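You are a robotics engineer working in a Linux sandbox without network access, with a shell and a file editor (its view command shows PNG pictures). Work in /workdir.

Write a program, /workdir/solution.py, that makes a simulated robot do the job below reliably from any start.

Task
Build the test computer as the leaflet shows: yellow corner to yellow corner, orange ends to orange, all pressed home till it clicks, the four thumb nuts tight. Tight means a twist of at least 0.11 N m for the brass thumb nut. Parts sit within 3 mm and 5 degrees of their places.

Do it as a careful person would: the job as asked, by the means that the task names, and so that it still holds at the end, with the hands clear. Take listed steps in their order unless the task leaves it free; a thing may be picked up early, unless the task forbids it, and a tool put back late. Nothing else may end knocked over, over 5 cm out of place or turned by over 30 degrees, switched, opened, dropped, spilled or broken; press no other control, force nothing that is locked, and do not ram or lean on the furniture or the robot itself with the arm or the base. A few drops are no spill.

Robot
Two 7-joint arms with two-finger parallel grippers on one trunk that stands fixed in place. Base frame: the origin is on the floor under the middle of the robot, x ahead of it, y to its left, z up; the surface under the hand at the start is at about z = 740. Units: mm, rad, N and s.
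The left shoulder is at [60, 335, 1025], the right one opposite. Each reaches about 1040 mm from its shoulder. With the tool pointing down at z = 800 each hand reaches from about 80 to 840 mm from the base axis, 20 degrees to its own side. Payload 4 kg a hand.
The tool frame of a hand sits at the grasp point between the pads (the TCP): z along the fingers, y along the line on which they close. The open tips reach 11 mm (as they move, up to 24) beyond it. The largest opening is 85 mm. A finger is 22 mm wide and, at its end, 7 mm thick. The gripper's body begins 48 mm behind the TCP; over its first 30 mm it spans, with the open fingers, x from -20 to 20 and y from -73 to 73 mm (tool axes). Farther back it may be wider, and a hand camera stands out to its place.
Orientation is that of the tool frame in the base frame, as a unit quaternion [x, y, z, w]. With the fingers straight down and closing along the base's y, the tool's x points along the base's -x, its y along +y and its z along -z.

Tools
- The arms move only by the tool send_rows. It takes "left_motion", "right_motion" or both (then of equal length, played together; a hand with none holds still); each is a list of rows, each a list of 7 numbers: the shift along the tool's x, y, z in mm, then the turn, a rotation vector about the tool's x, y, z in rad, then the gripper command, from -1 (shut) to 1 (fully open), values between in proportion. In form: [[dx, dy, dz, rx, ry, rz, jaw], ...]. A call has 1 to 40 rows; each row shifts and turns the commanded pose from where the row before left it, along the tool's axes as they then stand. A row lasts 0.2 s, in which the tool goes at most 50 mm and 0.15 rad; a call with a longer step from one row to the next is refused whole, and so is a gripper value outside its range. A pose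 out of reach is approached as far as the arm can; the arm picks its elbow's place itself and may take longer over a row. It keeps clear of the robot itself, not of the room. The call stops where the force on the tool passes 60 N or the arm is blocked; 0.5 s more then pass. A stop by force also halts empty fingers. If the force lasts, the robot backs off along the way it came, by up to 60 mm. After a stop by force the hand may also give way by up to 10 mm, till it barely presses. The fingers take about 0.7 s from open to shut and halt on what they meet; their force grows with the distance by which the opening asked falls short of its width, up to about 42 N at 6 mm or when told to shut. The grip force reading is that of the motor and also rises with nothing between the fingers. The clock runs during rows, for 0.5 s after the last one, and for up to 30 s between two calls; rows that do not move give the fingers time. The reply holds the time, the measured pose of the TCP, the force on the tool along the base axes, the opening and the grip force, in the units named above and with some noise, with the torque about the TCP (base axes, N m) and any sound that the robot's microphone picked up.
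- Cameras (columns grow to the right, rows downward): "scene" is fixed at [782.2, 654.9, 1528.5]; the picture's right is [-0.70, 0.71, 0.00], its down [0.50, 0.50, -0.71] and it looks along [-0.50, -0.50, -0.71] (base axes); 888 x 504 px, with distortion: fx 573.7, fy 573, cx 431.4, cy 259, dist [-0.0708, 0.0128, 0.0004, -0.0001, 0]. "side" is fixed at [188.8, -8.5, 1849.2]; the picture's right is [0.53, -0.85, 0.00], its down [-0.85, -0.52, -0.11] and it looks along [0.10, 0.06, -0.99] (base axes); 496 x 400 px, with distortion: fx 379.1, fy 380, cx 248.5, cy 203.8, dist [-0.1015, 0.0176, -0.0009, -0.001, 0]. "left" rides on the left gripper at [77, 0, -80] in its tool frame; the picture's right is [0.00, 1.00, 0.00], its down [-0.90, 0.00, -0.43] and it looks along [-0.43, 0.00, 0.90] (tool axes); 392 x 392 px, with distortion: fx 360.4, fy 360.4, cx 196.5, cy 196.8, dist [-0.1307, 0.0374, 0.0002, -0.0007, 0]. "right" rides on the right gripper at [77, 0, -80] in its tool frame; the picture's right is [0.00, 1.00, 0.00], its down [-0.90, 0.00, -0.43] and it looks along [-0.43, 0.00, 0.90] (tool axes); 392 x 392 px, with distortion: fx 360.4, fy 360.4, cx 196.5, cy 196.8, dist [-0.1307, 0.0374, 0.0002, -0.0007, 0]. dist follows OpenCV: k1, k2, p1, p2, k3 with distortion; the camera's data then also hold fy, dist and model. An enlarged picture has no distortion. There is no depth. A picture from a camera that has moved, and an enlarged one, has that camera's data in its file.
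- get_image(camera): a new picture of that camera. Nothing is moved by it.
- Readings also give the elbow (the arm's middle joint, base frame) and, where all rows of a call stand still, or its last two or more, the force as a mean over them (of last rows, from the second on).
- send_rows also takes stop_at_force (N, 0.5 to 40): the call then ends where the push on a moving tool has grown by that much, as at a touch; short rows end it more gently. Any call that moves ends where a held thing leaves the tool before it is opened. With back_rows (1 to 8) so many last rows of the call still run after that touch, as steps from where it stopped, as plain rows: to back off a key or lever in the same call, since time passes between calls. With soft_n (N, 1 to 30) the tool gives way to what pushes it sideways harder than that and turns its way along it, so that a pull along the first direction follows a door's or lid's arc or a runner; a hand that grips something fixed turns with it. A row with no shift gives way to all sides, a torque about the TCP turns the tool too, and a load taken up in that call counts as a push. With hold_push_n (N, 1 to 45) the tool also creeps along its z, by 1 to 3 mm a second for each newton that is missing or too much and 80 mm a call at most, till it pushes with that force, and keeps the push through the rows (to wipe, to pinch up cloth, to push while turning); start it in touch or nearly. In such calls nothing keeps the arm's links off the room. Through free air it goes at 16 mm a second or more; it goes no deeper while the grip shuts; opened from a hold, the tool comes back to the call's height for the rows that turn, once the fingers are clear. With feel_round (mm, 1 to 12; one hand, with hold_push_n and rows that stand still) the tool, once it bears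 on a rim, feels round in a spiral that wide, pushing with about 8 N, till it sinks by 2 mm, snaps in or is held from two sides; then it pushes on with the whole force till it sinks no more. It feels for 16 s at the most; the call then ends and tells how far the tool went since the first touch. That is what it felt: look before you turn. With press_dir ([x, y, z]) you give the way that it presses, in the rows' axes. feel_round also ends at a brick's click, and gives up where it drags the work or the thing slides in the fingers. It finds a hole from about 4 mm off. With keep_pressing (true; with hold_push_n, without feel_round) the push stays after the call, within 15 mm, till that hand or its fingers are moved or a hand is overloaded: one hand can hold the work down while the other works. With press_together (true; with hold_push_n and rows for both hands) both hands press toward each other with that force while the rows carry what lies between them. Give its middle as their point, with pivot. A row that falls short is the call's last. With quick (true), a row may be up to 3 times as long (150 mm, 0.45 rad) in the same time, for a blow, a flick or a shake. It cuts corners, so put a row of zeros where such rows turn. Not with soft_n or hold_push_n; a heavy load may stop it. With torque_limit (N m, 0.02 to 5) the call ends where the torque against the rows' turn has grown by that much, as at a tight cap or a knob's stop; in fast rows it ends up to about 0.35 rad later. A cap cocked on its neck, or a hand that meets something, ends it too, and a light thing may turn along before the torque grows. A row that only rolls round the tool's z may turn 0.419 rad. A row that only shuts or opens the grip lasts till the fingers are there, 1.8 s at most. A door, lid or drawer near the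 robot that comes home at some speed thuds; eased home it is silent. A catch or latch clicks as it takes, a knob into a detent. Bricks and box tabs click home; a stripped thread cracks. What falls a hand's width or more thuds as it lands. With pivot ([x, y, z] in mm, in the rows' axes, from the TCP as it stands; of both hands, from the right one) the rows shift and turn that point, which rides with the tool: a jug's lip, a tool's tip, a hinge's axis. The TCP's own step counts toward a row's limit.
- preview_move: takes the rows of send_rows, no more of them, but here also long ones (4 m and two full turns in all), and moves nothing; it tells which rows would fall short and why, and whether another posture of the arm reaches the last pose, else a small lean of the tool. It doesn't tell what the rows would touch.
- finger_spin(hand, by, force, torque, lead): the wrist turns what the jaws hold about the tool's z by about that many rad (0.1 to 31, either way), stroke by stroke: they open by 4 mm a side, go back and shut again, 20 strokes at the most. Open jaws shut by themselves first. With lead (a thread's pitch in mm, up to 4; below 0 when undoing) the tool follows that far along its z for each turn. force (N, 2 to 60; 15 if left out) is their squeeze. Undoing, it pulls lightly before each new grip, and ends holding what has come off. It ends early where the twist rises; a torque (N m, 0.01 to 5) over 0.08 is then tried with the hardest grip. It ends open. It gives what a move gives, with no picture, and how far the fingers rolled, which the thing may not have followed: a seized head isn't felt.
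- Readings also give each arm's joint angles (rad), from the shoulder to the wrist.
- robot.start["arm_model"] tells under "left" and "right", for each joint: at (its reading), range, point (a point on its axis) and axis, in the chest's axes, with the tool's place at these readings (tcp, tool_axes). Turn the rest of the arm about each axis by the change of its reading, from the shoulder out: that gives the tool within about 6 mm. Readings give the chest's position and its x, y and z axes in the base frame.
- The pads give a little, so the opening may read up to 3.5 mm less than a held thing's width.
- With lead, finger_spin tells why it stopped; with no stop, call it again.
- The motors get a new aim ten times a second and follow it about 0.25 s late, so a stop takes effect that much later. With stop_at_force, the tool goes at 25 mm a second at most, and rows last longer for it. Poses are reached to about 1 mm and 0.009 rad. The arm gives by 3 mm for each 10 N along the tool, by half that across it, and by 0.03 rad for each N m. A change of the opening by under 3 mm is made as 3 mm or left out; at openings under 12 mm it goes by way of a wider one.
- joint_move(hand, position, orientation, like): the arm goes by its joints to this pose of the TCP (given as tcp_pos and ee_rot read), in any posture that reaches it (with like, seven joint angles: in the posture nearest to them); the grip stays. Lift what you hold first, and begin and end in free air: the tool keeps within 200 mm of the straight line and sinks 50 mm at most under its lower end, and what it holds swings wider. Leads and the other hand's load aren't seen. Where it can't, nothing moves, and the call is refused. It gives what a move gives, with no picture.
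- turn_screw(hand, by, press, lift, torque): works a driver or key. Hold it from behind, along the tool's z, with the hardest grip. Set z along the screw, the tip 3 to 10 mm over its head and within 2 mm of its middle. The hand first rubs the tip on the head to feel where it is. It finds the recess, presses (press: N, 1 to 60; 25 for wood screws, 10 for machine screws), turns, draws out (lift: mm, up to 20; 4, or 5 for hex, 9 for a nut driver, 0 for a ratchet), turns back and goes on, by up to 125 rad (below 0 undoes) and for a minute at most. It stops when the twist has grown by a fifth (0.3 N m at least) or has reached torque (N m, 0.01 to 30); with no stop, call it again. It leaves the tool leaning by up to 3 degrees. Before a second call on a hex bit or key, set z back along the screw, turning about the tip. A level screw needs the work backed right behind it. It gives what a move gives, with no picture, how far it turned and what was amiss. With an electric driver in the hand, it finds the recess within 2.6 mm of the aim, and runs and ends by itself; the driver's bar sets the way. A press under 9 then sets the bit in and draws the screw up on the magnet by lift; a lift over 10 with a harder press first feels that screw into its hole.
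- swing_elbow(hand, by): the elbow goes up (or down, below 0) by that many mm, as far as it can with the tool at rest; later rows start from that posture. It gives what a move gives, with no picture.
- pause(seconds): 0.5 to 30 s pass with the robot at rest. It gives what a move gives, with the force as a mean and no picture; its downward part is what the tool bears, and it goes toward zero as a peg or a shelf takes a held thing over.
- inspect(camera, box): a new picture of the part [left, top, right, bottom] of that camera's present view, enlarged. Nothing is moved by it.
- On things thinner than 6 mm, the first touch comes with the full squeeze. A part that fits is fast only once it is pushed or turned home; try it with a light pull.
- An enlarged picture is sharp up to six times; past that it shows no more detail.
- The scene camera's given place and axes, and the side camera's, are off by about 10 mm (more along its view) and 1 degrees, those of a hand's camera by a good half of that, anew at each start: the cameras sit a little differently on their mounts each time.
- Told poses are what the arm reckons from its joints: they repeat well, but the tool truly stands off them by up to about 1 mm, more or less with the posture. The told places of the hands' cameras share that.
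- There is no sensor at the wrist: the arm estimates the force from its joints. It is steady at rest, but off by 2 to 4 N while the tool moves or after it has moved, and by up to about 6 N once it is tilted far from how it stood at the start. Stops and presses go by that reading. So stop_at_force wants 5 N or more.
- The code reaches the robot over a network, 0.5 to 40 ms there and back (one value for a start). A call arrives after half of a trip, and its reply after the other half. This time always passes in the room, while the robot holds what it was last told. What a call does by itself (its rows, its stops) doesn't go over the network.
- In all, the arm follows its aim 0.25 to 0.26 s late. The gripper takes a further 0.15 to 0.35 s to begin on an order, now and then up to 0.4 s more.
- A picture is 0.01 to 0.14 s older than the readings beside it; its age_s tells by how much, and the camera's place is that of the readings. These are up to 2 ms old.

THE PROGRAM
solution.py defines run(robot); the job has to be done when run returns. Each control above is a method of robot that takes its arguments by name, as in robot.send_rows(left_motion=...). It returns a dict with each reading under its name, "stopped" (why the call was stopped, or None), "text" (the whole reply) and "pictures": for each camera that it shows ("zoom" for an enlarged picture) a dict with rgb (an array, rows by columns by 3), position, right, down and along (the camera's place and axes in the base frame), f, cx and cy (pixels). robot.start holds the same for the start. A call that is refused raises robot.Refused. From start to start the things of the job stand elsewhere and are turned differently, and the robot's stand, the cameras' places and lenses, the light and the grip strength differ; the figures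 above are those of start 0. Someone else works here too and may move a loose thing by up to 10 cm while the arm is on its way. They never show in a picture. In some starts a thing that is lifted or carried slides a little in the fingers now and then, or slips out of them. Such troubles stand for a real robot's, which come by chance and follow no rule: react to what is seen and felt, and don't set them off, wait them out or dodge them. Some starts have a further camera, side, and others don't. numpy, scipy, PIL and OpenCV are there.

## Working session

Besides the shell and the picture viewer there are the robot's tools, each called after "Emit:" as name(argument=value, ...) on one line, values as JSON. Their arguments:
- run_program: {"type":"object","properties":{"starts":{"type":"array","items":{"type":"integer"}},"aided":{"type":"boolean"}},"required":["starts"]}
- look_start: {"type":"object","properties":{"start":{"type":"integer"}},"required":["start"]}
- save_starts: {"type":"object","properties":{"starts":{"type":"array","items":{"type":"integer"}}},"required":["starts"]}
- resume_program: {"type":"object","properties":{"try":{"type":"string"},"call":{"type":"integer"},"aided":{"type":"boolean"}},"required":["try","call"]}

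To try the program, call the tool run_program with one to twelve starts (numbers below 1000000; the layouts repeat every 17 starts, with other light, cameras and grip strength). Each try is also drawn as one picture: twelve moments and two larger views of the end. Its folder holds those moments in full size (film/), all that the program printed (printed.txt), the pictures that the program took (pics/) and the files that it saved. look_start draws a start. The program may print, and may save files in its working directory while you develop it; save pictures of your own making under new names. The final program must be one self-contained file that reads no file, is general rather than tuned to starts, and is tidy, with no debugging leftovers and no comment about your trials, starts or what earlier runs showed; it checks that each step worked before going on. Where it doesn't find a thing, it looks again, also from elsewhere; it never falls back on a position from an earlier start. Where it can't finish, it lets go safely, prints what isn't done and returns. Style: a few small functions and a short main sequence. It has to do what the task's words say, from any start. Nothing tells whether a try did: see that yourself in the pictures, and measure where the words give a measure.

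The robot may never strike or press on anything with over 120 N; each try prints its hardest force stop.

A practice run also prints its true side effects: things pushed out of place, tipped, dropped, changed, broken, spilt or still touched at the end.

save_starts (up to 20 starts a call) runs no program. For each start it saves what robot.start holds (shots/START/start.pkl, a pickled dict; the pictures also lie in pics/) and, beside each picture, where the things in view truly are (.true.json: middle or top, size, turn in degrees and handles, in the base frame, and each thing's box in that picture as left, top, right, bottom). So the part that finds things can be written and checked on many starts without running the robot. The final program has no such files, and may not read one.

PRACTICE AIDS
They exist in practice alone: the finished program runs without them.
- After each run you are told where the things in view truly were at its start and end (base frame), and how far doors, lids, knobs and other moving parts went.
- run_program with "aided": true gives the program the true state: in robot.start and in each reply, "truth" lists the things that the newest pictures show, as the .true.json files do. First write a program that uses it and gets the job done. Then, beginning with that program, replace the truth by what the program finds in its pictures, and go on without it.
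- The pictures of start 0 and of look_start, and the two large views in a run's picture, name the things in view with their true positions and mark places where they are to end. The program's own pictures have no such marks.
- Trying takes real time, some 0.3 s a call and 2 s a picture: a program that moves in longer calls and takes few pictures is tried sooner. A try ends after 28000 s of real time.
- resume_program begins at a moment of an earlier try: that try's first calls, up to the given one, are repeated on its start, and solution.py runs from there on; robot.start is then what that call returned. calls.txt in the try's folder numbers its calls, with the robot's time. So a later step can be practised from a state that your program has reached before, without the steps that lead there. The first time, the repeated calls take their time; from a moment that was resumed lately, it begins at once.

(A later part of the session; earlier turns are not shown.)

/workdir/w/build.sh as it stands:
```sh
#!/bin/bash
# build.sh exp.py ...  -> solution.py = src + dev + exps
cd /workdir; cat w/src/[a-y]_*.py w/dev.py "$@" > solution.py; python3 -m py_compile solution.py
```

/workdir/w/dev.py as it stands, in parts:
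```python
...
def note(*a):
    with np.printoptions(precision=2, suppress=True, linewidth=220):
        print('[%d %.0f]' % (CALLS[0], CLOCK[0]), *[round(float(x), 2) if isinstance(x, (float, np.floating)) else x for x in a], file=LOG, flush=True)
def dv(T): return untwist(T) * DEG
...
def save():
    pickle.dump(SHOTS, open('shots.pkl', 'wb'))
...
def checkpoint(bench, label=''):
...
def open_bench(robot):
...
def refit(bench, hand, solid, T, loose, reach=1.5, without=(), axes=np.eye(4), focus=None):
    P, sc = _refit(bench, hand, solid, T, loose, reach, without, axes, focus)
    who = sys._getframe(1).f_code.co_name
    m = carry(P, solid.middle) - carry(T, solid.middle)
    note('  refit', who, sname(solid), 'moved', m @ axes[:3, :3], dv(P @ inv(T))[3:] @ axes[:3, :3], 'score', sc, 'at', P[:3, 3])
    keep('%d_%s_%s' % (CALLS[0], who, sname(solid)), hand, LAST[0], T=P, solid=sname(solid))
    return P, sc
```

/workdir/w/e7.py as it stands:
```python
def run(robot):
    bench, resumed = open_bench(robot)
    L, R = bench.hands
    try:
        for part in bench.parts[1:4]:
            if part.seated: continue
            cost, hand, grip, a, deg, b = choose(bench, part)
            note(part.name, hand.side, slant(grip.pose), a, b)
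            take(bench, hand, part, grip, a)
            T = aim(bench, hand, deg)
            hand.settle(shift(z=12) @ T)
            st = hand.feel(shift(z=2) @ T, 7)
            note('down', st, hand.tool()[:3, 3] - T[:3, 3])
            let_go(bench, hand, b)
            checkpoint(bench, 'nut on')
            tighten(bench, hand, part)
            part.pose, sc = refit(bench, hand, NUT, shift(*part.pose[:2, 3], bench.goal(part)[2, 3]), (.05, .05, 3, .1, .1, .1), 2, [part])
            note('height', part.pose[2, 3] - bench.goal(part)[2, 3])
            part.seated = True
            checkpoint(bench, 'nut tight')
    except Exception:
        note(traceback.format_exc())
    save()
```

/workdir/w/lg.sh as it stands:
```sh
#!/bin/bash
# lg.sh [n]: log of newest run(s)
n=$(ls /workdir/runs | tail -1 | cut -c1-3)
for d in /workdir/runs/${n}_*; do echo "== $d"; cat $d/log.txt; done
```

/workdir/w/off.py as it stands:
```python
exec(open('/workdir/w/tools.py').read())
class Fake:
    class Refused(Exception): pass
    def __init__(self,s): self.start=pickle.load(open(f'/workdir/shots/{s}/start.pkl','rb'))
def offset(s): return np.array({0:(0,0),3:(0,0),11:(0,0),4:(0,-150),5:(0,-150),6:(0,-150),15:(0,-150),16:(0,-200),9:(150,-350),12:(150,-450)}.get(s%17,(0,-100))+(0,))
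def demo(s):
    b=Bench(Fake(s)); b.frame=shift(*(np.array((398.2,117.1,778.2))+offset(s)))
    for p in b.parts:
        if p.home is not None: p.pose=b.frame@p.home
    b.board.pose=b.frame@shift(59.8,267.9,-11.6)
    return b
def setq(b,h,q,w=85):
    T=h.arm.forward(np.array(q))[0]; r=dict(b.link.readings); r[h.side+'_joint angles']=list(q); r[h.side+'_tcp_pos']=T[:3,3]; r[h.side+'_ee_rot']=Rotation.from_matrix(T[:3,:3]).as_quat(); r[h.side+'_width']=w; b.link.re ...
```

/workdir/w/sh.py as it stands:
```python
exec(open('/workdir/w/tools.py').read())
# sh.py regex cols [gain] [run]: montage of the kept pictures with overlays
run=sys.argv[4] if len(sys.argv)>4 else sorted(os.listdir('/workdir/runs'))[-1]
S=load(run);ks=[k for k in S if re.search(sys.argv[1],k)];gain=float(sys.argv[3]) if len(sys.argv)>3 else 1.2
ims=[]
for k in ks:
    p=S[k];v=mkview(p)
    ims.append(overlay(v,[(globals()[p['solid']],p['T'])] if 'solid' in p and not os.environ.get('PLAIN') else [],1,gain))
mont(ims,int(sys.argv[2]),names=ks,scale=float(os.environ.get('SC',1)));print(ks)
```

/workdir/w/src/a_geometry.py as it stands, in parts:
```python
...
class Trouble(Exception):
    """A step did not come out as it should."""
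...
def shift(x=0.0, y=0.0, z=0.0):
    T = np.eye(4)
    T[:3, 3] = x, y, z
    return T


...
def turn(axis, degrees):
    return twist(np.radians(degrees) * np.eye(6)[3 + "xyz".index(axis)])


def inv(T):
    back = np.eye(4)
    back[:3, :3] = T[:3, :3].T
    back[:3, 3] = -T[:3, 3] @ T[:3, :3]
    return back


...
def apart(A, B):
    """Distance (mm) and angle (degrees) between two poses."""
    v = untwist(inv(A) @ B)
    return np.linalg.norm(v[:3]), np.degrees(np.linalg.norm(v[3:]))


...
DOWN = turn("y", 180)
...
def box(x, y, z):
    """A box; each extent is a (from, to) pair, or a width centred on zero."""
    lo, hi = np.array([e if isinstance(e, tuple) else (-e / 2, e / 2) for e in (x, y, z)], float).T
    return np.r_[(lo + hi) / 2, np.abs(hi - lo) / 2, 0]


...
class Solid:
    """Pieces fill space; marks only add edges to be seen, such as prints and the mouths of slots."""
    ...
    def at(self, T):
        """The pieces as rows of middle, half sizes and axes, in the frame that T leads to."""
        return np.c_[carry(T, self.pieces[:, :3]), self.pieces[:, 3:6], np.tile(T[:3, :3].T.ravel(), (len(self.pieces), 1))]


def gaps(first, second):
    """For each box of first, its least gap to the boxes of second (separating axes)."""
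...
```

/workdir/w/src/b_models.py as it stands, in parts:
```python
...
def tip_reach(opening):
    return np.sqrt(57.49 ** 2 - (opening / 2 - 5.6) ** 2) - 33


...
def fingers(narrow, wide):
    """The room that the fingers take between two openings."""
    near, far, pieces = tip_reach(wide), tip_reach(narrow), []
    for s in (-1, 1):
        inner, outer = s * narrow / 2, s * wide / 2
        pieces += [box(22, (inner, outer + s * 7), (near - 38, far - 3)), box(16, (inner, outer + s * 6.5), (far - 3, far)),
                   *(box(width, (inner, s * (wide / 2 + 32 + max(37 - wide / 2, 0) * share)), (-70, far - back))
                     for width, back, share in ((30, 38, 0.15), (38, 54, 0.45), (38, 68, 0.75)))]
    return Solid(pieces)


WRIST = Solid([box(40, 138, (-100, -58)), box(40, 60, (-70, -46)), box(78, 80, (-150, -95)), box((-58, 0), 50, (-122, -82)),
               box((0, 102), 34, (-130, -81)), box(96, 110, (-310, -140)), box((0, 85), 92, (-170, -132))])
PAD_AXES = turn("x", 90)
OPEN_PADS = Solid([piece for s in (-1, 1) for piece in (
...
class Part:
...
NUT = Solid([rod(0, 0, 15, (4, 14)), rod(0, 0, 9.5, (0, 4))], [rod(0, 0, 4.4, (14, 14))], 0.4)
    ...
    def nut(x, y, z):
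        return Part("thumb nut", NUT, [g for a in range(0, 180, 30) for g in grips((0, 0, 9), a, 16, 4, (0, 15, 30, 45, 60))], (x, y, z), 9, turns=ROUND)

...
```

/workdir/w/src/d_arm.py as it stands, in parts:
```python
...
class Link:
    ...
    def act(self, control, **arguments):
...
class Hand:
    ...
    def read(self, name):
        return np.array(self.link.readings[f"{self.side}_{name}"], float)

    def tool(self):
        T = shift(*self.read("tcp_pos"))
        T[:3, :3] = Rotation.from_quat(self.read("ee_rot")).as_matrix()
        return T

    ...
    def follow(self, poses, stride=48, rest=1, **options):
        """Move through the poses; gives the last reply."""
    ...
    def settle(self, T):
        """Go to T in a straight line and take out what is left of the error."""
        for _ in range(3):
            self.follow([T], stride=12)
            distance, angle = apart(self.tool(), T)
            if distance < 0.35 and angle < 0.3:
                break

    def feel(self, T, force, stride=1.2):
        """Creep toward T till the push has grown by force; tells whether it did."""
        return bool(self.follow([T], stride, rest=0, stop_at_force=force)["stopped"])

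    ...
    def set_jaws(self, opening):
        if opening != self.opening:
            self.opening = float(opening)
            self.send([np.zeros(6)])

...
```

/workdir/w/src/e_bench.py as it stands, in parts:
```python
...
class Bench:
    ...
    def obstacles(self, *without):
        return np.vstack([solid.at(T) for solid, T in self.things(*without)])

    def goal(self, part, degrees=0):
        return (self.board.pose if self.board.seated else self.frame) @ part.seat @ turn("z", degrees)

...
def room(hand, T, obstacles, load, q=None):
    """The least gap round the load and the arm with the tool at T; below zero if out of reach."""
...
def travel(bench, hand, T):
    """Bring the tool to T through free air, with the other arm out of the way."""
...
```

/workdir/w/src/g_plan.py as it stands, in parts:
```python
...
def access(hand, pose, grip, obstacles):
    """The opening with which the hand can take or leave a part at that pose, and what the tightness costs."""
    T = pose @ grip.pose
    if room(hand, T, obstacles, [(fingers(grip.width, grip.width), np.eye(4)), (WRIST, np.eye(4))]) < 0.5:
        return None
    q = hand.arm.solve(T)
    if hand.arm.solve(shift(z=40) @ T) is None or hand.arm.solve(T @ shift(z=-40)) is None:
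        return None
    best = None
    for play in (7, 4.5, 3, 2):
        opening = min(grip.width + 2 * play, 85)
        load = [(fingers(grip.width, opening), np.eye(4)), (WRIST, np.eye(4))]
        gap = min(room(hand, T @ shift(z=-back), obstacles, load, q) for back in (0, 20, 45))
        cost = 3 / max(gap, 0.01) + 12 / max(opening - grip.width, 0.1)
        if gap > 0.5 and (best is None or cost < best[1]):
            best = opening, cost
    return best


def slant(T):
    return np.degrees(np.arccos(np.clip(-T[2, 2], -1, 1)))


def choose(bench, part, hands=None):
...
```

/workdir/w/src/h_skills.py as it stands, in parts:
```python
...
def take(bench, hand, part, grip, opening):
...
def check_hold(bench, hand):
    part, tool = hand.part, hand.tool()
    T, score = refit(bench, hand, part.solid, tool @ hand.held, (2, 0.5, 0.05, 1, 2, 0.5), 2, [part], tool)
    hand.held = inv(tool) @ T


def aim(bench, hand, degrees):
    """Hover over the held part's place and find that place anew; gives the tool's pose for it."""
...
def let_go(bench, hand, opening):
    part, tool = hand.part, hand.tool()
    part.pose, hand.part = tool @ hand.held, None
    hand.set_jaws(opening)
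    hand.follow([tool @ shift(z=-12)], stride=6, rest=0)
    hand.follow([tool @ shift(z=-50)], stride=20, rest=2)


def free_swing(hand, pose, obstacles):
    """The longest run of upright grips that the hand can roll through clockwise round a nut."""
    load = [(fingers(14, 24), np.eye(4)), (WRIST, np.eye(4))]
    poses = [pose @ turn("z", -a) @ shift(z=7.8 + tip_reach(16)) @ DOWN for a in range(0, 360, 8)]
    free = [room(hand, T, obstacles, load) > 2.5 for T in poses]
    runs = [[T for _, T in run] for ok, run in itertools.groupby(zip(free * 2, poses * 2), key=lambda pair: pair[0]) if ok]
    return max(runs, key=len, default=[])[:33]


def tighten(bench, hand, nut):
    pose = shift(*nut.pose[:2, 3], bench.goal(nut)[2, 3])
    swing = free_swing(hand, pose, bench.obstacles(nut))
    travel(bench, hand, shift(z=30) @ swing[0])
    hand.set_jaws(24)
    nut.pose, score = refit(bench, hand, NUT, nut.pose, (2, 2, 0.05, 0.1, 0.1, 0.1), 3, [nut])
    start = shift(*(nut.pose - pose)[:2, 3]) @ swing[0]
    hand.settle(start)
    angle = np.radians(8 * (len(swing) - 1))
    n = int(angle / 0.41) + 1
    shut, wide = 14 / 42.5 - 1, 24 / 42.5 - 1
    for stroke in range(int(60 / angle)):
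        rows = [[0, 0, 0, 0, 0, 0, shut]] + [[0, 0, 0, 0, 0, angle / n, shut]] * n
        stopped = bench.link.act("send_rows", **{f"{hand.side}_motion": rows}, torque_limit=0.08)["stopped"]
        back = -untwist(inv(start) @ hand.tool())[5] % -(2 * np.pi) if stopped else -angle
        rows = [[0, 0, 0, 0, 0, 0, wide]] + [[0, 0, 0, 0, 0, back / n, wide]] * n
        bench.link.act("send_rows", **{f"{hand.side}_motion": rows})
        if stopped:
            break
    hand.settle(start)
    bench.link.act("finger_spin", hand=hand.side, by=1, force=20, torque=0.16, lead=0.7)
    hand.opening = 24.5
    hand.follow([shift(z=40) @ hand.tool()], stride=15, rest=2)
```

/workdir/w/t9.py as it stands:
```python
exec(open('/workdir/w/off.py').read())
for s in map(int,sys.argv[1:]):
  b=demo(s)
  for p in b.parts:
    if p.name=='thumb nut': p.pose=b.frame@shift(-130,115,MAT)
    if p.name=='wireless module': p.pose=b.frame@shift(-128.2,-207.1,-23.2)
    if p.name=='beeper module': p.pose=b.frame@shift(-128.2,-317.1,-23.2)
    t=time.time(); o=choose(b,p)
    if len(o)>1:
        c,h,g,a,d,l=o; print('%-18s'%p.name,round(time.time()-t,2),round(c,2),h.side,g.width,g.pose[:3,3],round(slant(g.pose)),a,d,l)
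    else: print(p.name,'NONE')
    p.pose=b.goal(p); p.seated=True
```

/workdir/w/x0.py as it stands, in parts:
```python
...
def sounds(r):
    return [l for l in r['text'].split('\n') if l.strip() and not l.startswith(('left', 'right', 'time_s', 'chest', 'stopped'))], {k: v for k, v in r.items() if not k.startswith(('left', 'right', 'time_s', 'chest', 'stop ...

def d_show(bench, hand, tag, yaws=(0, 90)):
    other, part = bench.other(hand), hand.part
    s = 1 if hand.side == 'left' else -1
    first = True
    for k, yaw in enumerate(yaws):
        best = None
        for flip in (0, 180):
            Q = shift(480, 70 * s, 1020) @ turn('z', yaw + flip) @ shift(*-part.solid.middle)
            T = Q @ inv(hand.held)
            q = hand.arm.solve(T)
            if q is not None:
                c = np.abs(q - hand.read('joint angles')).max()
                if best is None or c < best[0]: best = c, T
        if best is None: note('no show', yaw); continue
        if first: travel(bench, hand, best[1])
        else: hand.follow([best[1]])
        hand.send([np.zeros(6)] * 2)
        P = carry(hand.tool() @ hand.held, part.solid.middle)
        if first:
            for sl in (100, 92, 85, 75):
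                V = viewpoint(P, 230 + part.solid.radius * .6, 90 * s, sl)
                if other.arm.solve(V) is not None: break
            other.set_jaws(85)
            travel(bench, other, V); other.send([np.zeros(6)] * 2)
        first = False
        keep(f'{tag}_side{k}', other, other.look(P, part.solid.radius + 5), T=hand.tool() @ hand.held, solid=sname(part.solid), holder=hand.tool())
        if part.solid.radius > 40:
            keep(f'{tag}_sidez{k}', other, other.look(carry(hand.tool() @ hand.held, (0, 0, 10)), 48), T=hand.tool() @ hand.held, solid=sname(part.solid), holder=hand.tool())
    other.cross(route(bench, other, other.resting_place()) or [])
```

```bash
cd /workdir; python3 - <<'EOF'
exec(open('/workdir/w/off.py').read())
b=demo(13);L,R=b.hands;b.board.pose=b.frame;b.board.seated=True
pose=b.goal(b.parts[1]);ob=b.obstacles()
for a in range(0,180,10):
    T=pose@turn('z',-a)@shift(z=7.8+tip_reach(16))@DOWN
    print(a,gaps(fingers(14,24).at(T),ob),gaps(WRIST.at(T),ob).min().round(1))
EOF
SC=1.3 python3 w/sh.py . 3
```

```text
0 [ 5.42  5.1   8.8   4.8   4.8   5.1   3.44 15.25 21.8  21.8 ] 3.8
10 [ 4.8   4.8  11.01  7.01  7.01  4.8   4.4  16.69 18.39 18.39] 6.0
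20 [ 4.56  4.56 12.43  8.43  8.43  4.56  4.56 16.66 14.88 14.88] 7.4
30 [ 4.4   4.4  13.27 10.85 10.85  4.4   4.4  14.62 11.36 11.36] 8.0
40 [ 4.32  4.32 13.27 13.74 13.74  4.32  4.32 12.96  8.98  8.98] 7.7
50 [ 4.32  4.32 13.27 16.95 16.95  4.32  4.32 11.64  7.64  7.64] 6.6
60 [ 4.4   4.4  13.27 20.36 20.36  4.4   4.4   9.72  5.72  5.72] 4.7
70 [ 4.56  4.56 13.27 23.88 23.88  4.56  4.56  7.05  3.05  3.05] 2.0
80 [ 4.8   4.8  13.27 27.39 27.39  4.8   4.8   3.71 -0.29 -0.29] -1.1
90 [ 5.42  5.1  13.27 29.27 30.8   5.1   5.1  -0.2  -4.2  -3.53] -1.7
100 [  4.8    4.8   13.27  29.27  33.01   4.8    4.8   -6.4  -10.4   -6.4 ] -1.1
110 [  4.56   4.56  13.27  29.27  34.43   4.56   4.56 -12.86 -16.86 -11.73] -1.1
120 [  4.4    4.4   13.27  29.27  35.01   4.4    4.4  -19.38 -18.67 -11.73] -1.1
130 [  4.32   3.48  13.27  29.27  34.75   4.32   4.32 -19.16 -18.3  -11.73] -1.1
140 [  4.32   3.63  13.27  29.27  33.64   4.32   4.32 -13.09 -17.09 -11.73] -1.1
150 [  4.4    4.4   13.27  29.27  31.72   4.4    4.4   -7.09 -11.09  -6.38] -1.1
160 [ 4.56  4.56 13.27 29.05 29.05  4.56  4.56 -1.32 -5.32 -3.53] -1.8
170 [ 4.8   4.2  13.27 25.71 25.71  4.8   4.8   4.03  0.03  0.03] -1.0
['34_take_NUT', '43_check_hold_NUT', '44_aim_STUD']
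```

View /workdir/w/a.png

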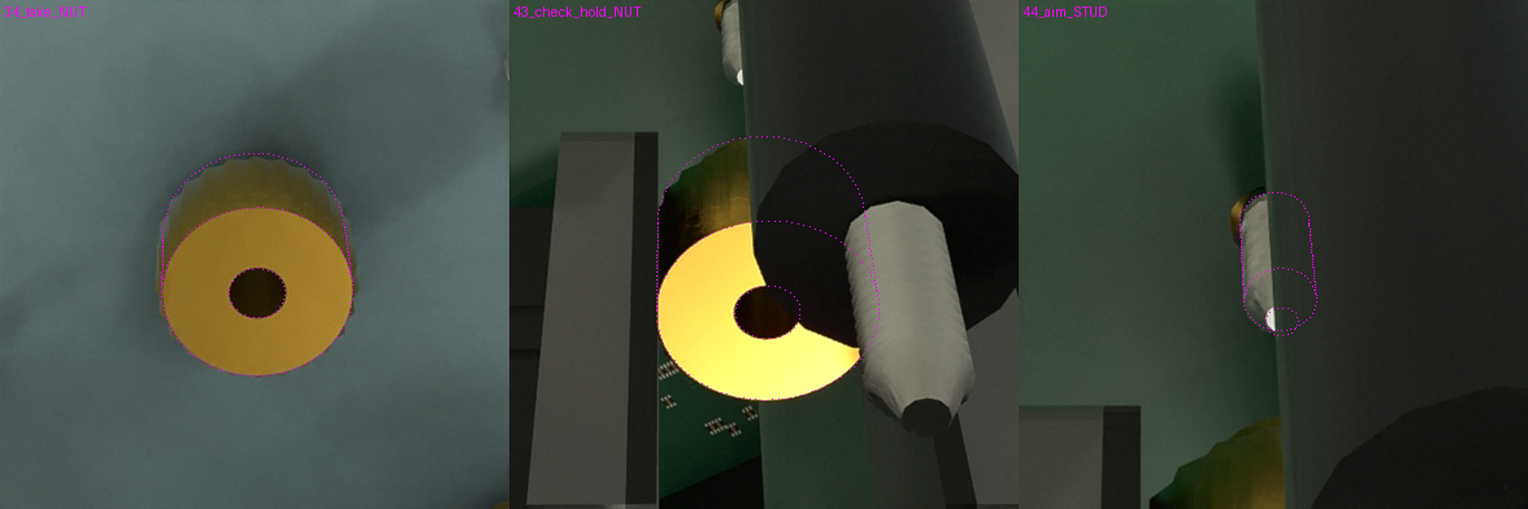

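```bash
cd /workdir; python3 - <<'EOF'
p='/workdir/w/src/b_models.py'; s=open(p).read()
s=s.replace("near, far, pieces = tip_reach(wide), tip_reach(narrow), []","near, far, pieces = tip_reach(wide), tip_reach(narrow), [box(40, 138, (-100, -58)), box(30, 60, (-70, -46))]")
s=s.replace("WRIST = Solid([box(40, 138, (-100, -58)), box(40, 60, (-70, -46)), box(78","WRIST = Solid([box(78")
s=s.replace("PAD_AXES =","SIGHT, SIGHT_PLACE = Solid([box(14, 18, (-130, -28))]), shift(z=20) @ turn(\"y\", -37)\nPAD_AXES =")
open(p,'w').write(s)
p='/workdir/w/src/g_plan.py'; s=open(p).read()
s=s.replace('''    best = None
    for play''','''    best, hidden = None, min(gaps(SIGHT.at(T @ shift(z=-back) @ SIGHT_PLACE), obstacles)[0] for back in (5, 25)) < 0
    for play''').replace("cost = 3 / max(gap, 0.01) +","cost = 3 * hidden + 3 / max(gap, 0.01) +")
open(p,'w').write(s)
p='/workdir/w/e7.py'; s=open(p).read()
s=s.replace('''            cost, hand, grip, a, deg, b = choose(bench, part)
            note(part.name, hand.side, slant(grip.pose), a, b)
            take(bench, hand, part, grip, a)
            T = aim(bench, hand, deg)
            hand.settle(shift(z=12) @ T)
            st = hand.feel(shift(z=2) @ T, 7)
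            note('down', st, hand.tool()[:3, 3] - T[:3, 3])
            let_go(bench, hand, b)
            checkpoint(bench, 'nut on')
''','''            hand = R
            if apart(part.pose, bench.goal(part))[0] > 10:
                cost, hand, grip, a, deg, b = choose(bench, part)
                note(part.name, hand.side, slant(grip.pose), a, b)
                take(bench, hand, part, grip, a)
                T = aim(bench, hand, deg)
                hand.settle(shift(z=12) @ T)
                st = hand.feel(shift(z=2) @ T, 7)
                note('down', st, hand.tool()[:3, 3] - T[:3, 3])
                let_go(bench, hand, b)
                checkpoint(bench, 'nut on')
''')
open(p,'w').write(s)
EOF
cat > w/rw.sh <<'EOF'
#!/bin/bash
# rw.sh [grep-pattern] : compact raw log of newest run
n=$(ls /workdir/runs | tail -1)
grep -E "${1:-.}" /workdir/runs/${2:-$n}/raw.txt | sed -E 's/q \[[^]]*\]//; s/(left|right) joints allow[^]]*\]//; s/the commanded pose now.*got//; s/the force on the tool changed by as much as was asked;/FORCE/; s/send_rows //' | cut -c1-${W:-260}
EOF
chmod +x w/rw.sh; python3 w/t9.py 13; w/build.sh w/x0.py w/e7.py
```

```text
mainboard          0.09 2.15 left 23.4 [-20.   -92.6   45.67] 0 37.4 0 37.4
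thumb nut          1.21 3.62 right 16 [-0.    0.   29.44] 0 30 120 30
thumb nut          1.9 3.4 right 16 [-0.    0.   29.44] 0 30 60 30
thumb nut          1.14 3.26 right 16 [-0.    0.   29.44] 0 30 330 30
processor          0.2 4.59 left 32 [-0.    0.   25.34] 0 46 0 46
socket frame       0.14 4.93 left 57 [-0.   18.   21.23] 0 71 0 71
chipset heat sink  0.38 5.72 right 36 [ 4.69  0.   29.52] 15 50 0 45.0
wireless module    0.38 2.75 left 9 [-0.    0.   41.48] 0 23 0 23
security module    0.44 3.17 left 6 [-0.    0.   37.43] 0 20 0 20
beeper module      0.97 2.89 left 12 [-0.    0.   39.49] 0 26 0 26
boot stick         0.2 3.35 left 8 [-0.    3.74 49.97] 15 22 0 22
memory module NONE
memory module      0.07 5.26 right 6 [-0.    0.   42.43] 0 20 0 12
tower cooler       0.06 2.21 left 40 [ -0.     0.   100.66] 0 54 0 54
cooler fan         0.3 6.82 right 80 [-0.    0.   69.06] 0 85 180 85
video card         0.18 6.79 right 17 [  7.6  -11.21  62.75] 30 31 0 31
thumb nut          1.38 3.18 right 16 [-0.    0.   29.44] 0 30 0 30
```

Emit:
resume_program(try="017_start13", call=52)

```text
start 13: the program ran to its end; ended at 199 s after 96 calls; force stops 0; side effects: none; picture: runs/018_start13/film.png
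truly, at the start (base frame, mm): green mainboard middle [458.0, 285.0, 782.0], turned -90.0 degrees; processor middle [340.0, -190.0, 767.0], turned -90.0 degrees; brass thumb nut middle [256.0, 276.0, 758.0], turned 178.0 degrees; brass thumb nut middle [297.0, 281.0, 758.0], turned -134.0 degrees; brass thumb nut middle [240.0, 366.0, 758.0], turned 1.0 degrees; brass thumb nut middle [268.0, 132.0, 758.0], turned 78.0 degrees; socket frame middle [336.0, -272.0, 764.0], turned -90.0 degrees; chipset heat sink middle [336.0, -355.0, 765.0], turned -90.0 degrees; wireless module middle [226.0, -408.0, 752.0], turned -122.0 degrees; security module middle [270.0, -245.0, 769.0], turned -90.0 degrees; beeper module middle [257.0, -422.0, 745.0], turned -91.0 degrees; boot stick middle [270.0, -355.0, 778.0], turned -90.0 degrees; white memory module middle [443.0, -336.0, 769.0], turned -90.0 degrees; white memory module middle [443.0, -384.0, 769.0], turned -90.0 degrees; tower cooler middle [453.0, -195.0, 808.0], turned -90.0 degrees; cooler fan middle [453.0, -278.0, 792.0], turned -90.0 degrees
truly, at the end (base frame, mm): green mainboard middle [398.0, 17.0, 794.0], turned -90.0 degrees; processor middle [340.0, -190.0, 767.0], turned -90.0 degrees; brass thumb nut middle [312.0, 113.0, 789.0], turned -19.0 degrees; brass thumb nut middle [449.0, -79.0, 790.0], turned 150.0 degrees; brass thumb nut middle [240.0, 366.0, 758.0], turned 0.0 degrees; brass thumb nut middle [484.0, 113.0, 789.0], turned -6.0 degrees; socket frame middle [336.0, -272.0, 764.0], turned -90.0 degrees; chipset heat sink middle [336.0, -355.0, 765.0], turned -90.0 degrees; wireless module middle [226.0, -408.0, 752.0], turned -122.0 degrees; security module middle [270.0, -245.0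, 769.0], turned -90.0 degrees; beeper module middle [257.0, -422.0, 745.0], turned -91.0 degrees; boot stick middle [270.0, -355.0, 778.0], turned -90.0 degrees; white memory module middle [443.0, -336.0, 769.0], turned -90.0 degrees; white memory module middle [443.0, -384.0, 769.0], turned -90.0 degrees; tower cooler middle [453.0, -196.0, 808.0], turned -90.0 degrees; cooler fan middle [453.0, -278.0, 792.0], turned -90.0 degrees
```

```bash
cd /workdir; w/lg.sh | cut -c1-300; w/rw.sh 'torque_limit|finger_spin' | awk 'NR<4 || /stopped/'
```

```text
== /workdir/runs/018_start13
[0 0] resumed /workdir/runs/017_start13/state_52_63.20.pkl 63.4
[56 68]   refit tighten NUT moved [-0.78 -0.47 -0.  ] [ 0. -0. -0.] score 0.56 at [449.24 -79.23 782.59]
[67 86]   refit run NUT moved [-0.01 -0.01  0.06] [ 0. -0.  0.] score 0.08 at [449.23 -79.24 778.01]
[67 86] height 0.06
[68 87] CHECKPOINT nut tight call 68
[68 87] thumb nut right 0.0 30 30
[71 92]   refit take NUT moved [-0.21  0.09 -0.  ] [ 0.27 -0.58  0.  ] score 0.6 at [267.87 132.13 751.  ]
[81 104]   refit check_hold NUT moved [0.1  0.13 0.  ] [-0.58  0.12 -0.  ] score 0.56 at [485.66 113.23 805.99]
[82 104]   refit aim STUD moved [-0.91 -0.52  0.  ] [0. 0. 0.] score 0.56 at [484.08 112.88 778.88]
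[86 110] down False [-0.48 -0.07  3.91]
[90 115] CHECKPOINT nut on call 90
[93 117]   refit tighten NUT moved [-0.03  0.02 -0.  ] [0.01 0.   0.  ] score 0.49 at [483.65 112.68 782.78]
[106 141]   refit run NUT moved [-0.02  0.02  3.79] [-0.01 -0.01  0.  ] score 0.39 at [483.64 112.7  782.68]
[106 141] height 3.79
[107 142] CHECKPOINT nut tight call 107
[107 142] thumb nut right 0.0 30 30
[110 146]   refit take NUT moved [-0.21  0.02 -0.  ] [ 0.42  0.06 -0.  ] score 0.54 at [255.78 276.08 751.  ]
[120 157]   refit check_hold NUT moved [-0.22  0.05  0.  ] [-0.32  0.17 -0.  ] score 0.59 at [314.04 113.61 805.69]
[121 157]   refit aim STUD moved [-1.1 -0.4 -0. ] [-0. -0. -0.] score 0.49 at [311.89 113.15 777.89]
[124 162] down False [-0.26 -0.2   4.7 ]
[128 167] CHECKPOINT nut on call 128
[132 172]   refit tighten NUT moved [ 0.22  0.03 -0.01] [0.01 0.01 0.  ] score 0.56 at [311.82 112.99 782.59]
[147 198]   refit run NUT moved [ 0.   -0.01  4.11] [0.02 0.01 0.  ] score 0.61 at [311.83 112.98 782.  ]
[147 198] height 4.11
[148 199] CHECKPOINT nut tight call 148
[60 72.8] r 5 {'torque_limit': 0.08} [448.5, -78.7, 810.5] F [0.9, -0.7, 0.6] M [0.1, 0.03, -0.13] w 15.5 5.8   stopped in row 3 (right hand): the torque grew by the amount asked; the commanded pose is now the measured one
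[65 84.1] finger_spin r 0 {'hand': 'right', 'by': 1, 'force': 20, 'torque': 0.16, 'lead': 0.7} [449.4, -79.1, 811.0] F [0.2, 0.9, 0.8] M [-0.18, -0.1, 0.03] w 24.8 0.0  fingers rolled: 0.995 strokes: 1
[97 123.3] r 4 {'torque_limit': 0.08} [483.2, 112.8, 810.3] F [0.4, -0.1, 0.5] M [0.21, -0.11, 0.02] w 16.0 6.3  
[99 128.3] r 4 {'torque_limit': 0.08} [482.7, 112.3, 810.4] F [0.9, 0.6, -0.3] M [-0.15, 0.04, 0.16] w 15.5 6.5   stopped in row 4 (right hand): the torque grew by the amount asked; the commanded pose is now the measured one
[140 185.2] r 4 {'torque_limit': 0.08} [312.0, 112.6, 809.3] F [1.5, 0.4, 0.0] M [0.07, -0.09, 0.13] w 15.5 3.6   stopped in row 4 (right hand): the torque grew by the amount asked; the commanded pose is now the measured one
```

```bash
cd /workdir; python3 - <<'EOF'
p='/workdir/w/src/h_skills.py'; s=open(p).read()
a=s.index('def free_swing')
s=s[:a]+'''def free_swing(hand, pose, obstacles):
    """The longest run of upright grips that the hand can roll through clockwise round a nut."""
    load = [(fingers(14, 24), np.eye(4)), (WRIST, np.eye(4))]
    poses = [pose @ turn("z", -a) @ shift(z=9.2 + tip_reach(16)) @ DOWN for a in range(0, 360, 8)]
    free = [room(hand, T, obstacles, load) > 2 for T in poses]
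    runs = [[T for _, T in run] for ok, run in itertools.groupby(zip(free * 2, poses * 2), key=lambda pair: pair[0]) if ok]
    return max(runs, key=len, default=[])[:30]


def run_down(hand, stroke, total):
    """Roll a nut on in strokes, with a grip so light that it slips once the nut bears."""
    n, rows = int(stroke / 0.41) + 1, []
    for opening, sign in ((13.5, 1), (24, -1)):
        rows += [[0, 0, 0, 0, 0, sign * stroke / n * (i > 0), opening / 42.5 - 1] for i in range(n + 1)]
    strokes, batch = int(total / stroke) + 1, 40 // len(rows)
    for done in range(0, strokes, batch):
        if hand.link.act("send_rows", **{f"{hand.side}_motion": rows * min(batch, strokes - done)})["stopped"]:
            raise Trouble("the hand was stopped while it turned a nut")


def tighten(bench, hand, nut):
    pose = shift(*nut.pose[:2, 3], bench.goal(nut)[2, 3])
    swing = free_swing(hand, pose, bench.obstacles(nut))
    travel(bench, hand, shift(z=30) @ swing[0])
    hand.set_jaws(24)
    nut.pose, score = refit(bench, hand, NUT, nut.pose, (2, 2, 0.05, 0.1, 0.1, 0.1), 3, [nut])
    start, stroke = shift(*(nut.pose - pose)[:2, 3]) @ swing[0], np.radians(8 * (len(swing) - 1))
    for total in (44, 8, 8, 16):
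        hand.settle(start)
        run_down(hand, stroke, total)
        hand.settle(start)
        stopped = bench.link.act("finger_spin", hand=hand.side, by=min(stroke, 1.2), force=20, torque=0.16, lead=0.7)["stopped"]
        hand.set_jaws(25)
        if stopped:
            break
    hand.follow([shift(z=30) @ hand.tool()], stride=15, rest=2)
'''
open(p,'w').write(s)
EOF
w/build.sh w/x0.py w/e7.py
```

```text
(no output)
```

Emit:
resume_program(try="017_start13", call=52)

```text
start 13: the program ran to its end; ended at 508 s after 120 calls; force stops 0; side effects: none; picture: runs/019_start13/film.png
truly, at the start (base frame, mm): green mainboard middle [458.0, 285.0, 782.0], turned -90.0 degrees; processor middle [340.0, -190.0, 767.0], turned -90.0 degrees; brass thumb nut middle [256.0, 276.0, 758.0], turned 178.0 degrees; brass thumb nut middle [297.0, 281.0, 758.0], turned -134.0 degrees; brass thumb nut middle [240.0, 366.0, 758.0], turned 1.0 degrees; brass thumb nut middle [268.0, 132.0, 758.0], turned 78.0 degrees; socket frame middle [336.0, -272.0, 764.0], turned -90.0 degrees; chipset heat sink middle [336.0, -355.0, 765.0], turned -90.0 degrees; wireless module middle [226.0, -408.0, 752.0], turned -122.0 degrees; security module middle [270.0, -245.0, 769.0], turned -90.0 degrees; beeper module middle [257.0, -422.0, 745.0], turned -91.0 degrees; boot stick middle [270.0, -355.0, 778.0], turned -90.0 degrees; white memory module middle [443.0, -336.0, 769.0], turned -90.0 degrees; white memory module middle [443.0, -384.0, 769.0], turned -90.0 degrees; tower cooler middle [453.0, -195.0, 808.0], turned -90.0 degrees; cooler fan middle [453.0, -278.0, 792.0], turned -90.0 degrees
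truly, at the end (base frame, mm): green mainboard middle [398.0, 17.0, 794.0], turned -90.0 degrees; processor middle [340.0, -190.0, 767.0], turned -90.0 degrees; brass thumb nut middle [312.0, 113.0, 786.0], turned 119.0 degrees; brass thumb nut middle [449.0, -79.0, 786.0], turned -170.0 degrees; brass thumb nut middle [240.0, 366.0, 758.0], turned 0.0 degrees; brass thumb nut middle [484.0, 113.0, 786.0], turned -49.0 degrees; socket frame middle [336.0, -272.0, 764.0], turned -90.0 degrees; chipset heat sink middle [336.0, -355.0, 765.0], turned -90.0 degrees; wireless module middle [225.0, -407.0, 751.0], turned -122.0 degrees; security module middle [270.0, -245.0, 769.0], turned -90.0 degrees; beeper module middle [257.0, -422.0, 745.0], turned -91.0 degrees; boot stick middle [270.0, -355.0, 778.0], turned -90.0 degrees; white memory module middle [443.0, -336.0, 769.0], turned -90.0 degrees; white memory module middle [443.0, -384.0, 769.0], turned -90.0 degrees; tower cooler middle [453.0, -195.0, 808.0], turned -90.0 degrees; cooler fan middle [453.0, -278.0, 792.0], turned -90.0 degrees
```

```bash
cd /workdir; w/lg.sh | cut -c1-300; w/rw.sh ' [23][0-9]  |finger_spin'
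```

```text
== /workdir/runs/019_start13
[0 0] resumed /workdir/runs/017_start13/state_52_63.20.pkl 63.4
[58 75]   refit tighten NUT moved [-0.42 -0.48 -0.  ] [0.   0.01 0.  ] score 0.48 at [449.6  -79.24 782.59]
[77 217]   refit run NUT moved [ 0.01 -0.03  0.41] [0.01 0.01 0.  ] score 0.49 at [449.6  -79.27 778.36]
[77 217] height 0.41
[78 218] CHECKPOINT nut tight call 78
[78 218] thumb nut right 0.0 30 30
[82 226]   refit take NUT moved [-0.03  0.1  -0.  ] [ 0.17  0.63 -0.  ] score 0.61 at [267.89 132.12 751.  ]
[92 238]   refit check_hold NUT moved [0.02 0.14 0.  ] [-0.53  0.08 -0.  ] score 0.56 at [485.37 112.91 804.79]
[93 238]   refit aim STUD moved [-0.9  -0.21  0.  ] [0. 0. 0.] score 0.55 at [484.09 113.19 778.88]
[97 244] down False [-0.25 -0.64  3.81]
[101 249] CHECKPOINT nut on call 101
[104 254]   refit tighten NUT moved [ 0.21  0.36 -0.  ] [-0.    0.01 -0.  ] score 0.41 at [484.15 112.78 782.69]
[125 368]   refit run NUT moved [ 0.01 -0.03 -0.96] [0.01 0.   0.  ] score 0.3 at [484.17 112.76 777.92]
[125 368] height -0.96
[126 369] CHECKPOINT nut tight call 126
[126 369] thumb nut right 0.0 30 30
[130 375]   refit take NUT moved [-0.13  0.26 -0.  ] [0.29 0.6  0.  ] score 0.61 at [255.79 276.29 751.  ]
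[140 386]   refit check_hold NUT moved [ 0.06 -0.01  0.  ] [-0.54  0.22 -0.  ] score 0.56 at [312.58 113.93 804.4 ]
[141 386]   refit aim STUD moved [-1.1  -0.28  0.  ] [ 0. -0. -0.] score 0.45 at [311.89 113.27 777.89]
[143 390] down False [-0.02 -0.1   4.7 ]
[147 395] CHECKPOINT nut on call 147
[150 399]   refit tighten NUT moved [ 0.41  0.36 -0.  ] [-0.  0. -0.] score 0.54 at [312.2  113.37 782.59]
[171 506]   refit run NUT moved [-0.02  0.05 -0.27] [-0.03 -0.01 -0.  ] score 0.5 at [312.18 113.42 777.62]
[171 506] height -0.27
[172 508] CHECKPOINT nut tight call 172
[74 215.3] finger_spin r 0 {'hand': 'right', 'by': 1.2, 'force': 20, 'torque': 0.16, 'lead': 0.7} [449.7, -79.1, 811.3] F [0.6, 0.1, 0.1] M [-0.1, -0.03, -0.02] w 24.4 0.2  fingers rolled: 0.471 strokes: 2 stopped: the twist at the wrist rose to the torque ask
[102 253.2] r 20  [483.9, 111.7, 842.2] F [0.2, -0.3, 0.0] M [0.12, -0.11, 0.21] w 29.5 0.1  
[108 266.1] r 22  [485.2, 113.0, 812.0] F [-0.1, 0.5, 0.0] M [-0.11, -0.11, 0.08] w 23.7 0.2  
[109 274.5] r 22  [485.2, 112.7, 811.7] F [0.4, 0.1, -0.1] M [0.03, -0.04, 0.09] w 24.4 0.1  
[110 282.7] r 22  [483.9, 113.0, 811.8] F [0.9, 0.4, 0.0] M [-0.1, 0.04, 0.11] w 24.4 0.1  
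[111 291.1] r 22  [484.3, 112.6, 812.6] F [-0.3, -0.4, 0.3] M [0.15, -0.16, 0.19] w 23.7 0.0  
[112 299.4] r 22  [485.1, 112.7, 811.8] F [0.6, 1.0, 0.7] M [-0.15, 0.04, 0.12] w 24.4 0.0  
[113 307.8] r 22  [485.0, 113.0, 812.3] F [0.1, -0.2, -0.9] M [0.01, -0.16, 0.0] w 24.4 0.1  
[114 316.2] r 22  [485.5, 112.6, 812.5] F [0.4, 0.0, 0.4] M [0.02, -0.11, 0.09] w 23.7 0.1  
[115 324.3] r 22  [484.4, 113.1, 813.0] F [0.2, 0.4, -0.4] M [-0.1, -0.14, 0.08] w 24.4 0.1  
[116 332.7] r 22  [485.6, 112.9, 812.2] F [0.0, -0.7, 0.3] M [0.12, -0.06, 0.07] w 24.4 0.1  
[117 341.1] r 22  [485.5, 113.1, 812.5] F [0.4, 0.3, 0.8] M [-0.01, 0.01, 0.08] w 23.9 0.1  
[118 349.4] r 22  [484.9, 112.1, 812.0] F [0.8, 0.6, 0.4] M [-0.19, 0.01, 0.18] w 23.9 0.1  
[122 365.6] finger_spin r 0 {'hand': 'right', 'by': 1.2, 'force': 20, 'torque': 0.16, 'lead': 0.7} [484.5, 112.9, 813.0] F [-0.2, 1.0, 0.8] M [-0.07, -0.11, 0.11] w 24.8 0.0  fingers rolled: 0.489 strokes: 2 stopped: the twist at the wrist rose to the torque a
[154 410.3] r 22  [313.1, 113.9, 812.4] F [-0.8, -0.5, 0.2] M [0.17, -0.2, 0.08] w 24.4 0.0  
[155 418.7] r 22  [311.8, 113.8, 811.9] F [0.7, 0.3, -0.6] M [-0.08, 0.0, 0.09] w 24.4 0.1  
[156 426.6] r 22  [311.3, 114.1, 812.3] F [-0.2, 0.6, 0.1] M [0.0, -0.12, 0.16] w 24.4 0.1  
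[157 434.1] r 22  [311.7, 114.3, 812.4] F [0.2, 0.1, -0.1] M [-0.01, -0.12, 0.17] w 24.4 0.0  
[158 441.9] r 22  [311.6, 114.0, 812.2] F [0.8, 0.1, -0.9] M [0.03, 0.05, 0.18] w 24.4 0.0  
[159 449.6] r 22  [311.5, 114.0, 812.1] F [0.8, 0.6, 1.1] M [-0.21, 0.04, 0.09] w 24.4 0.1  
[160 457.3] r 22  [311.7, 114.4, 812.5] F [0.6, 0.6, 1.0] M [-0.24, 0.05, 0.17] w 23.7 0.0  
[161 465.3] r 22  [311.6, 114.0, 812.0] F [0.6, 0.8, -0.5] M [-0.13, -0.04, 0.15] w 24.4 0.0  
[162 472.9] r 22  [311.6, 114.3, 812.1] F [0.3, 0.7, 0.3] M [-0.11, 0.0, 0.14] w 24.4 0.0  
[163 480.6] r 22  [311.3, 114.1, 811.7] F [0.8, 0.5, -0.2] M [-0.1, -0.02, 0.16] w 23.7 0.0  
[164 488.5] r 22  [311.7, 114.1, 811.7] F [0.4, 0.5, 1.2] M [-0.08, -0.06, 0.14] w 23.7 0.0  
[168 504.5] finger_spin r 0 {'hand': 'right', 'by': 1.2, 'force': 20, 'torque': 0.16, 'lead': 0.7} [312.2, 113.3, 812.1] F [1.3, -0.2, -0.4] M [0.02, 0.08, 0.19] w 24.4 0.0  fingers rolled: 0.192 strokes: 2 stopped: the twist at the wrist rose to the torque as
```

```bash
cd /workdir
cat > w/e8.py <<'EOF'
def run(robot):
    bench, resumed = open_bench(robot)
    L, R = bench.hands
    for part in bench.parts[1:4]: part.seated = True
    bench.board.pose[:3, :3] = turn('z', -0.07)[:3, :3]; bench.board.pose[2, 3] = 778.3
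    try:
        for part in bench.parts[4:16]:
            if part.seated or part.pose is None: continue
            tag = part.name.split()[-2 if 'module' in part.name else -1]
            o = choose(bench, part)
            if len(o) < 2: note('NO GRIP', part.name); continue
            cost, hand, grip, a, deg, b = o
            note('====', part.name, hand.side, grip.width, slant(grip.pose), a, b, deg)
            take(bench, hand, part, grip, a)
            note('width', hand.read('width'), hand.read('ft_force'))
            check_hold(bench, hand)
            d_show(bench, hand, tag)
            T = aim(bench, hand, deg)
            hand.settle(shift(z=part.travel + 2) @ T)
            checkpoint(bench, 'over ' + tag)
            for force in (6, 12, 20, 28, 38):
                c = bench.link.clicks
                st = hand.feel(shift(z=-4 - force / 3) @ T, force, 1.0)
                note('push', force, st, hand.tool()[:3, 3] - T[:3, 3], hand.read('ft_force'), sounds(bench.link.readings)[0])
                if bench.link.clicks > c: break
            check_hold(bench, hand)
            let_go(bench, hand, b)
            part.pose, sc = refit(bench, hand, part.solid, part.pose, (.3, .3, 3, 3, 3, 1), 2, [part])
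            note('off seat', dv(inv(bench.goal(part, deg)) @ part.pose))
            part.seated = True
            checkpoint(bench, 'done ' + tag)
            save()
            if tag == STOP: break
    except Exception:
        note(traceback.format_exc())
    save()
STOP = 'stick'
EOF
w/build.sh w/x0.py w/e8.py
```

```text
(no output)
```

Emit:
resume_program(try="013_start13", call=28)

```text
start 13: the program ran to its end; ended at 290 s after 179 calls; force stops 1, the hardest at 62 N; side effects: rig stick is still touched; picture: runs/020_start13/film.png
truly, at the start (base frame, mm): green mainboard middle [458.0, 285.0, 782.0], turned -90.0 degrees; processor middle [340.0, -190.0, 767.0], turned -90.0 degrees; brass thumb nut middle [256.0, 276.0, 758.0], turned 178.0 degrees; brass thumb nut middle [297.0, 281.0, 758.0], turned -134.0 degrees; brass thumb nut middle [240.0, 366.0, 758.0], turned 1.0 degrees; brass thumb nut middle [268.0, 132.0, 758.0], turned 78.0 degrees; socket frame middle [336.0, -272.0, 764.0], turned -90.0 degrees; chipset heat sink middle [336.0, -355.0, 765.0], turned -90.0 degrees; wireless module middle [226.0, -408.0, 752.0], turned -122.0 degrees; security module middle [270.0, -245.0, 769.0], turned -90.0 degrees; beeper module middle [257.0, -422.0, 745.0], turned -91.0 degrees; boot stick middle [270.0, -355.0, 778.0], turned -90.0 degrees; white memory module middle [443.0, -336.0, 769.0], turned -90.0 degrees; white memory module middle [443.0, -384.0, 769.0], turned -90.0 degrees; tower cooler middle [453.0, -195.0, 808.0], turned -90.0 degrees; cooler fan middle [453.0, -278.0, 792.0], turned -90.0 degrees
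truly, at the end (base frame, mm): green mainboard middle [398.0, 17.0, 794.0], turned -90.0 degrees; processor middle [376.0, 12.0, 784.0], turned -90.0 degrees; brass thumb nut middle [256.0, 276.0, 758.0], turned 178.0 degrees; brass thumb nut middle [297.0, 281.0, 758.0], turned -135.0 degrees; brass thumb nut middle [240.0, 366.0, 758.0], turned 0.0 degrees; brass thumb nut middle [268.0, 132.0, 758.0], turned 78.0 degrees; socket frame middle [377.0, 12.0, 784.0], turned -90.0 degrees; chipset heat sink middle [445.0, 32.0, 788.0], turned -90.0 degrees; wireless module middle [226.0, -408.0, 751.0], turned -122.0 degrees; security module middle [445.0, -8.0, 793.0], turned -90.0 degrees; beeper module middle [257.0, -422.0, 745.0], turned -91.0 degrees; boot stick middle [482.0, -78.0, 1018.0], turned -91.0 degrees; white memory module middle [443.0, -336.0, 769.0], turned -90.0 degrees; white memory module middle [443.0, -384.0, 769.0], turned -90.0 degrees; tower cooler middle [453.0, -196.0, 808.0], turned -90.0 degrees; cooler fan middle [453.0, -278.0, 792.0], turned -90.0 degrees
```

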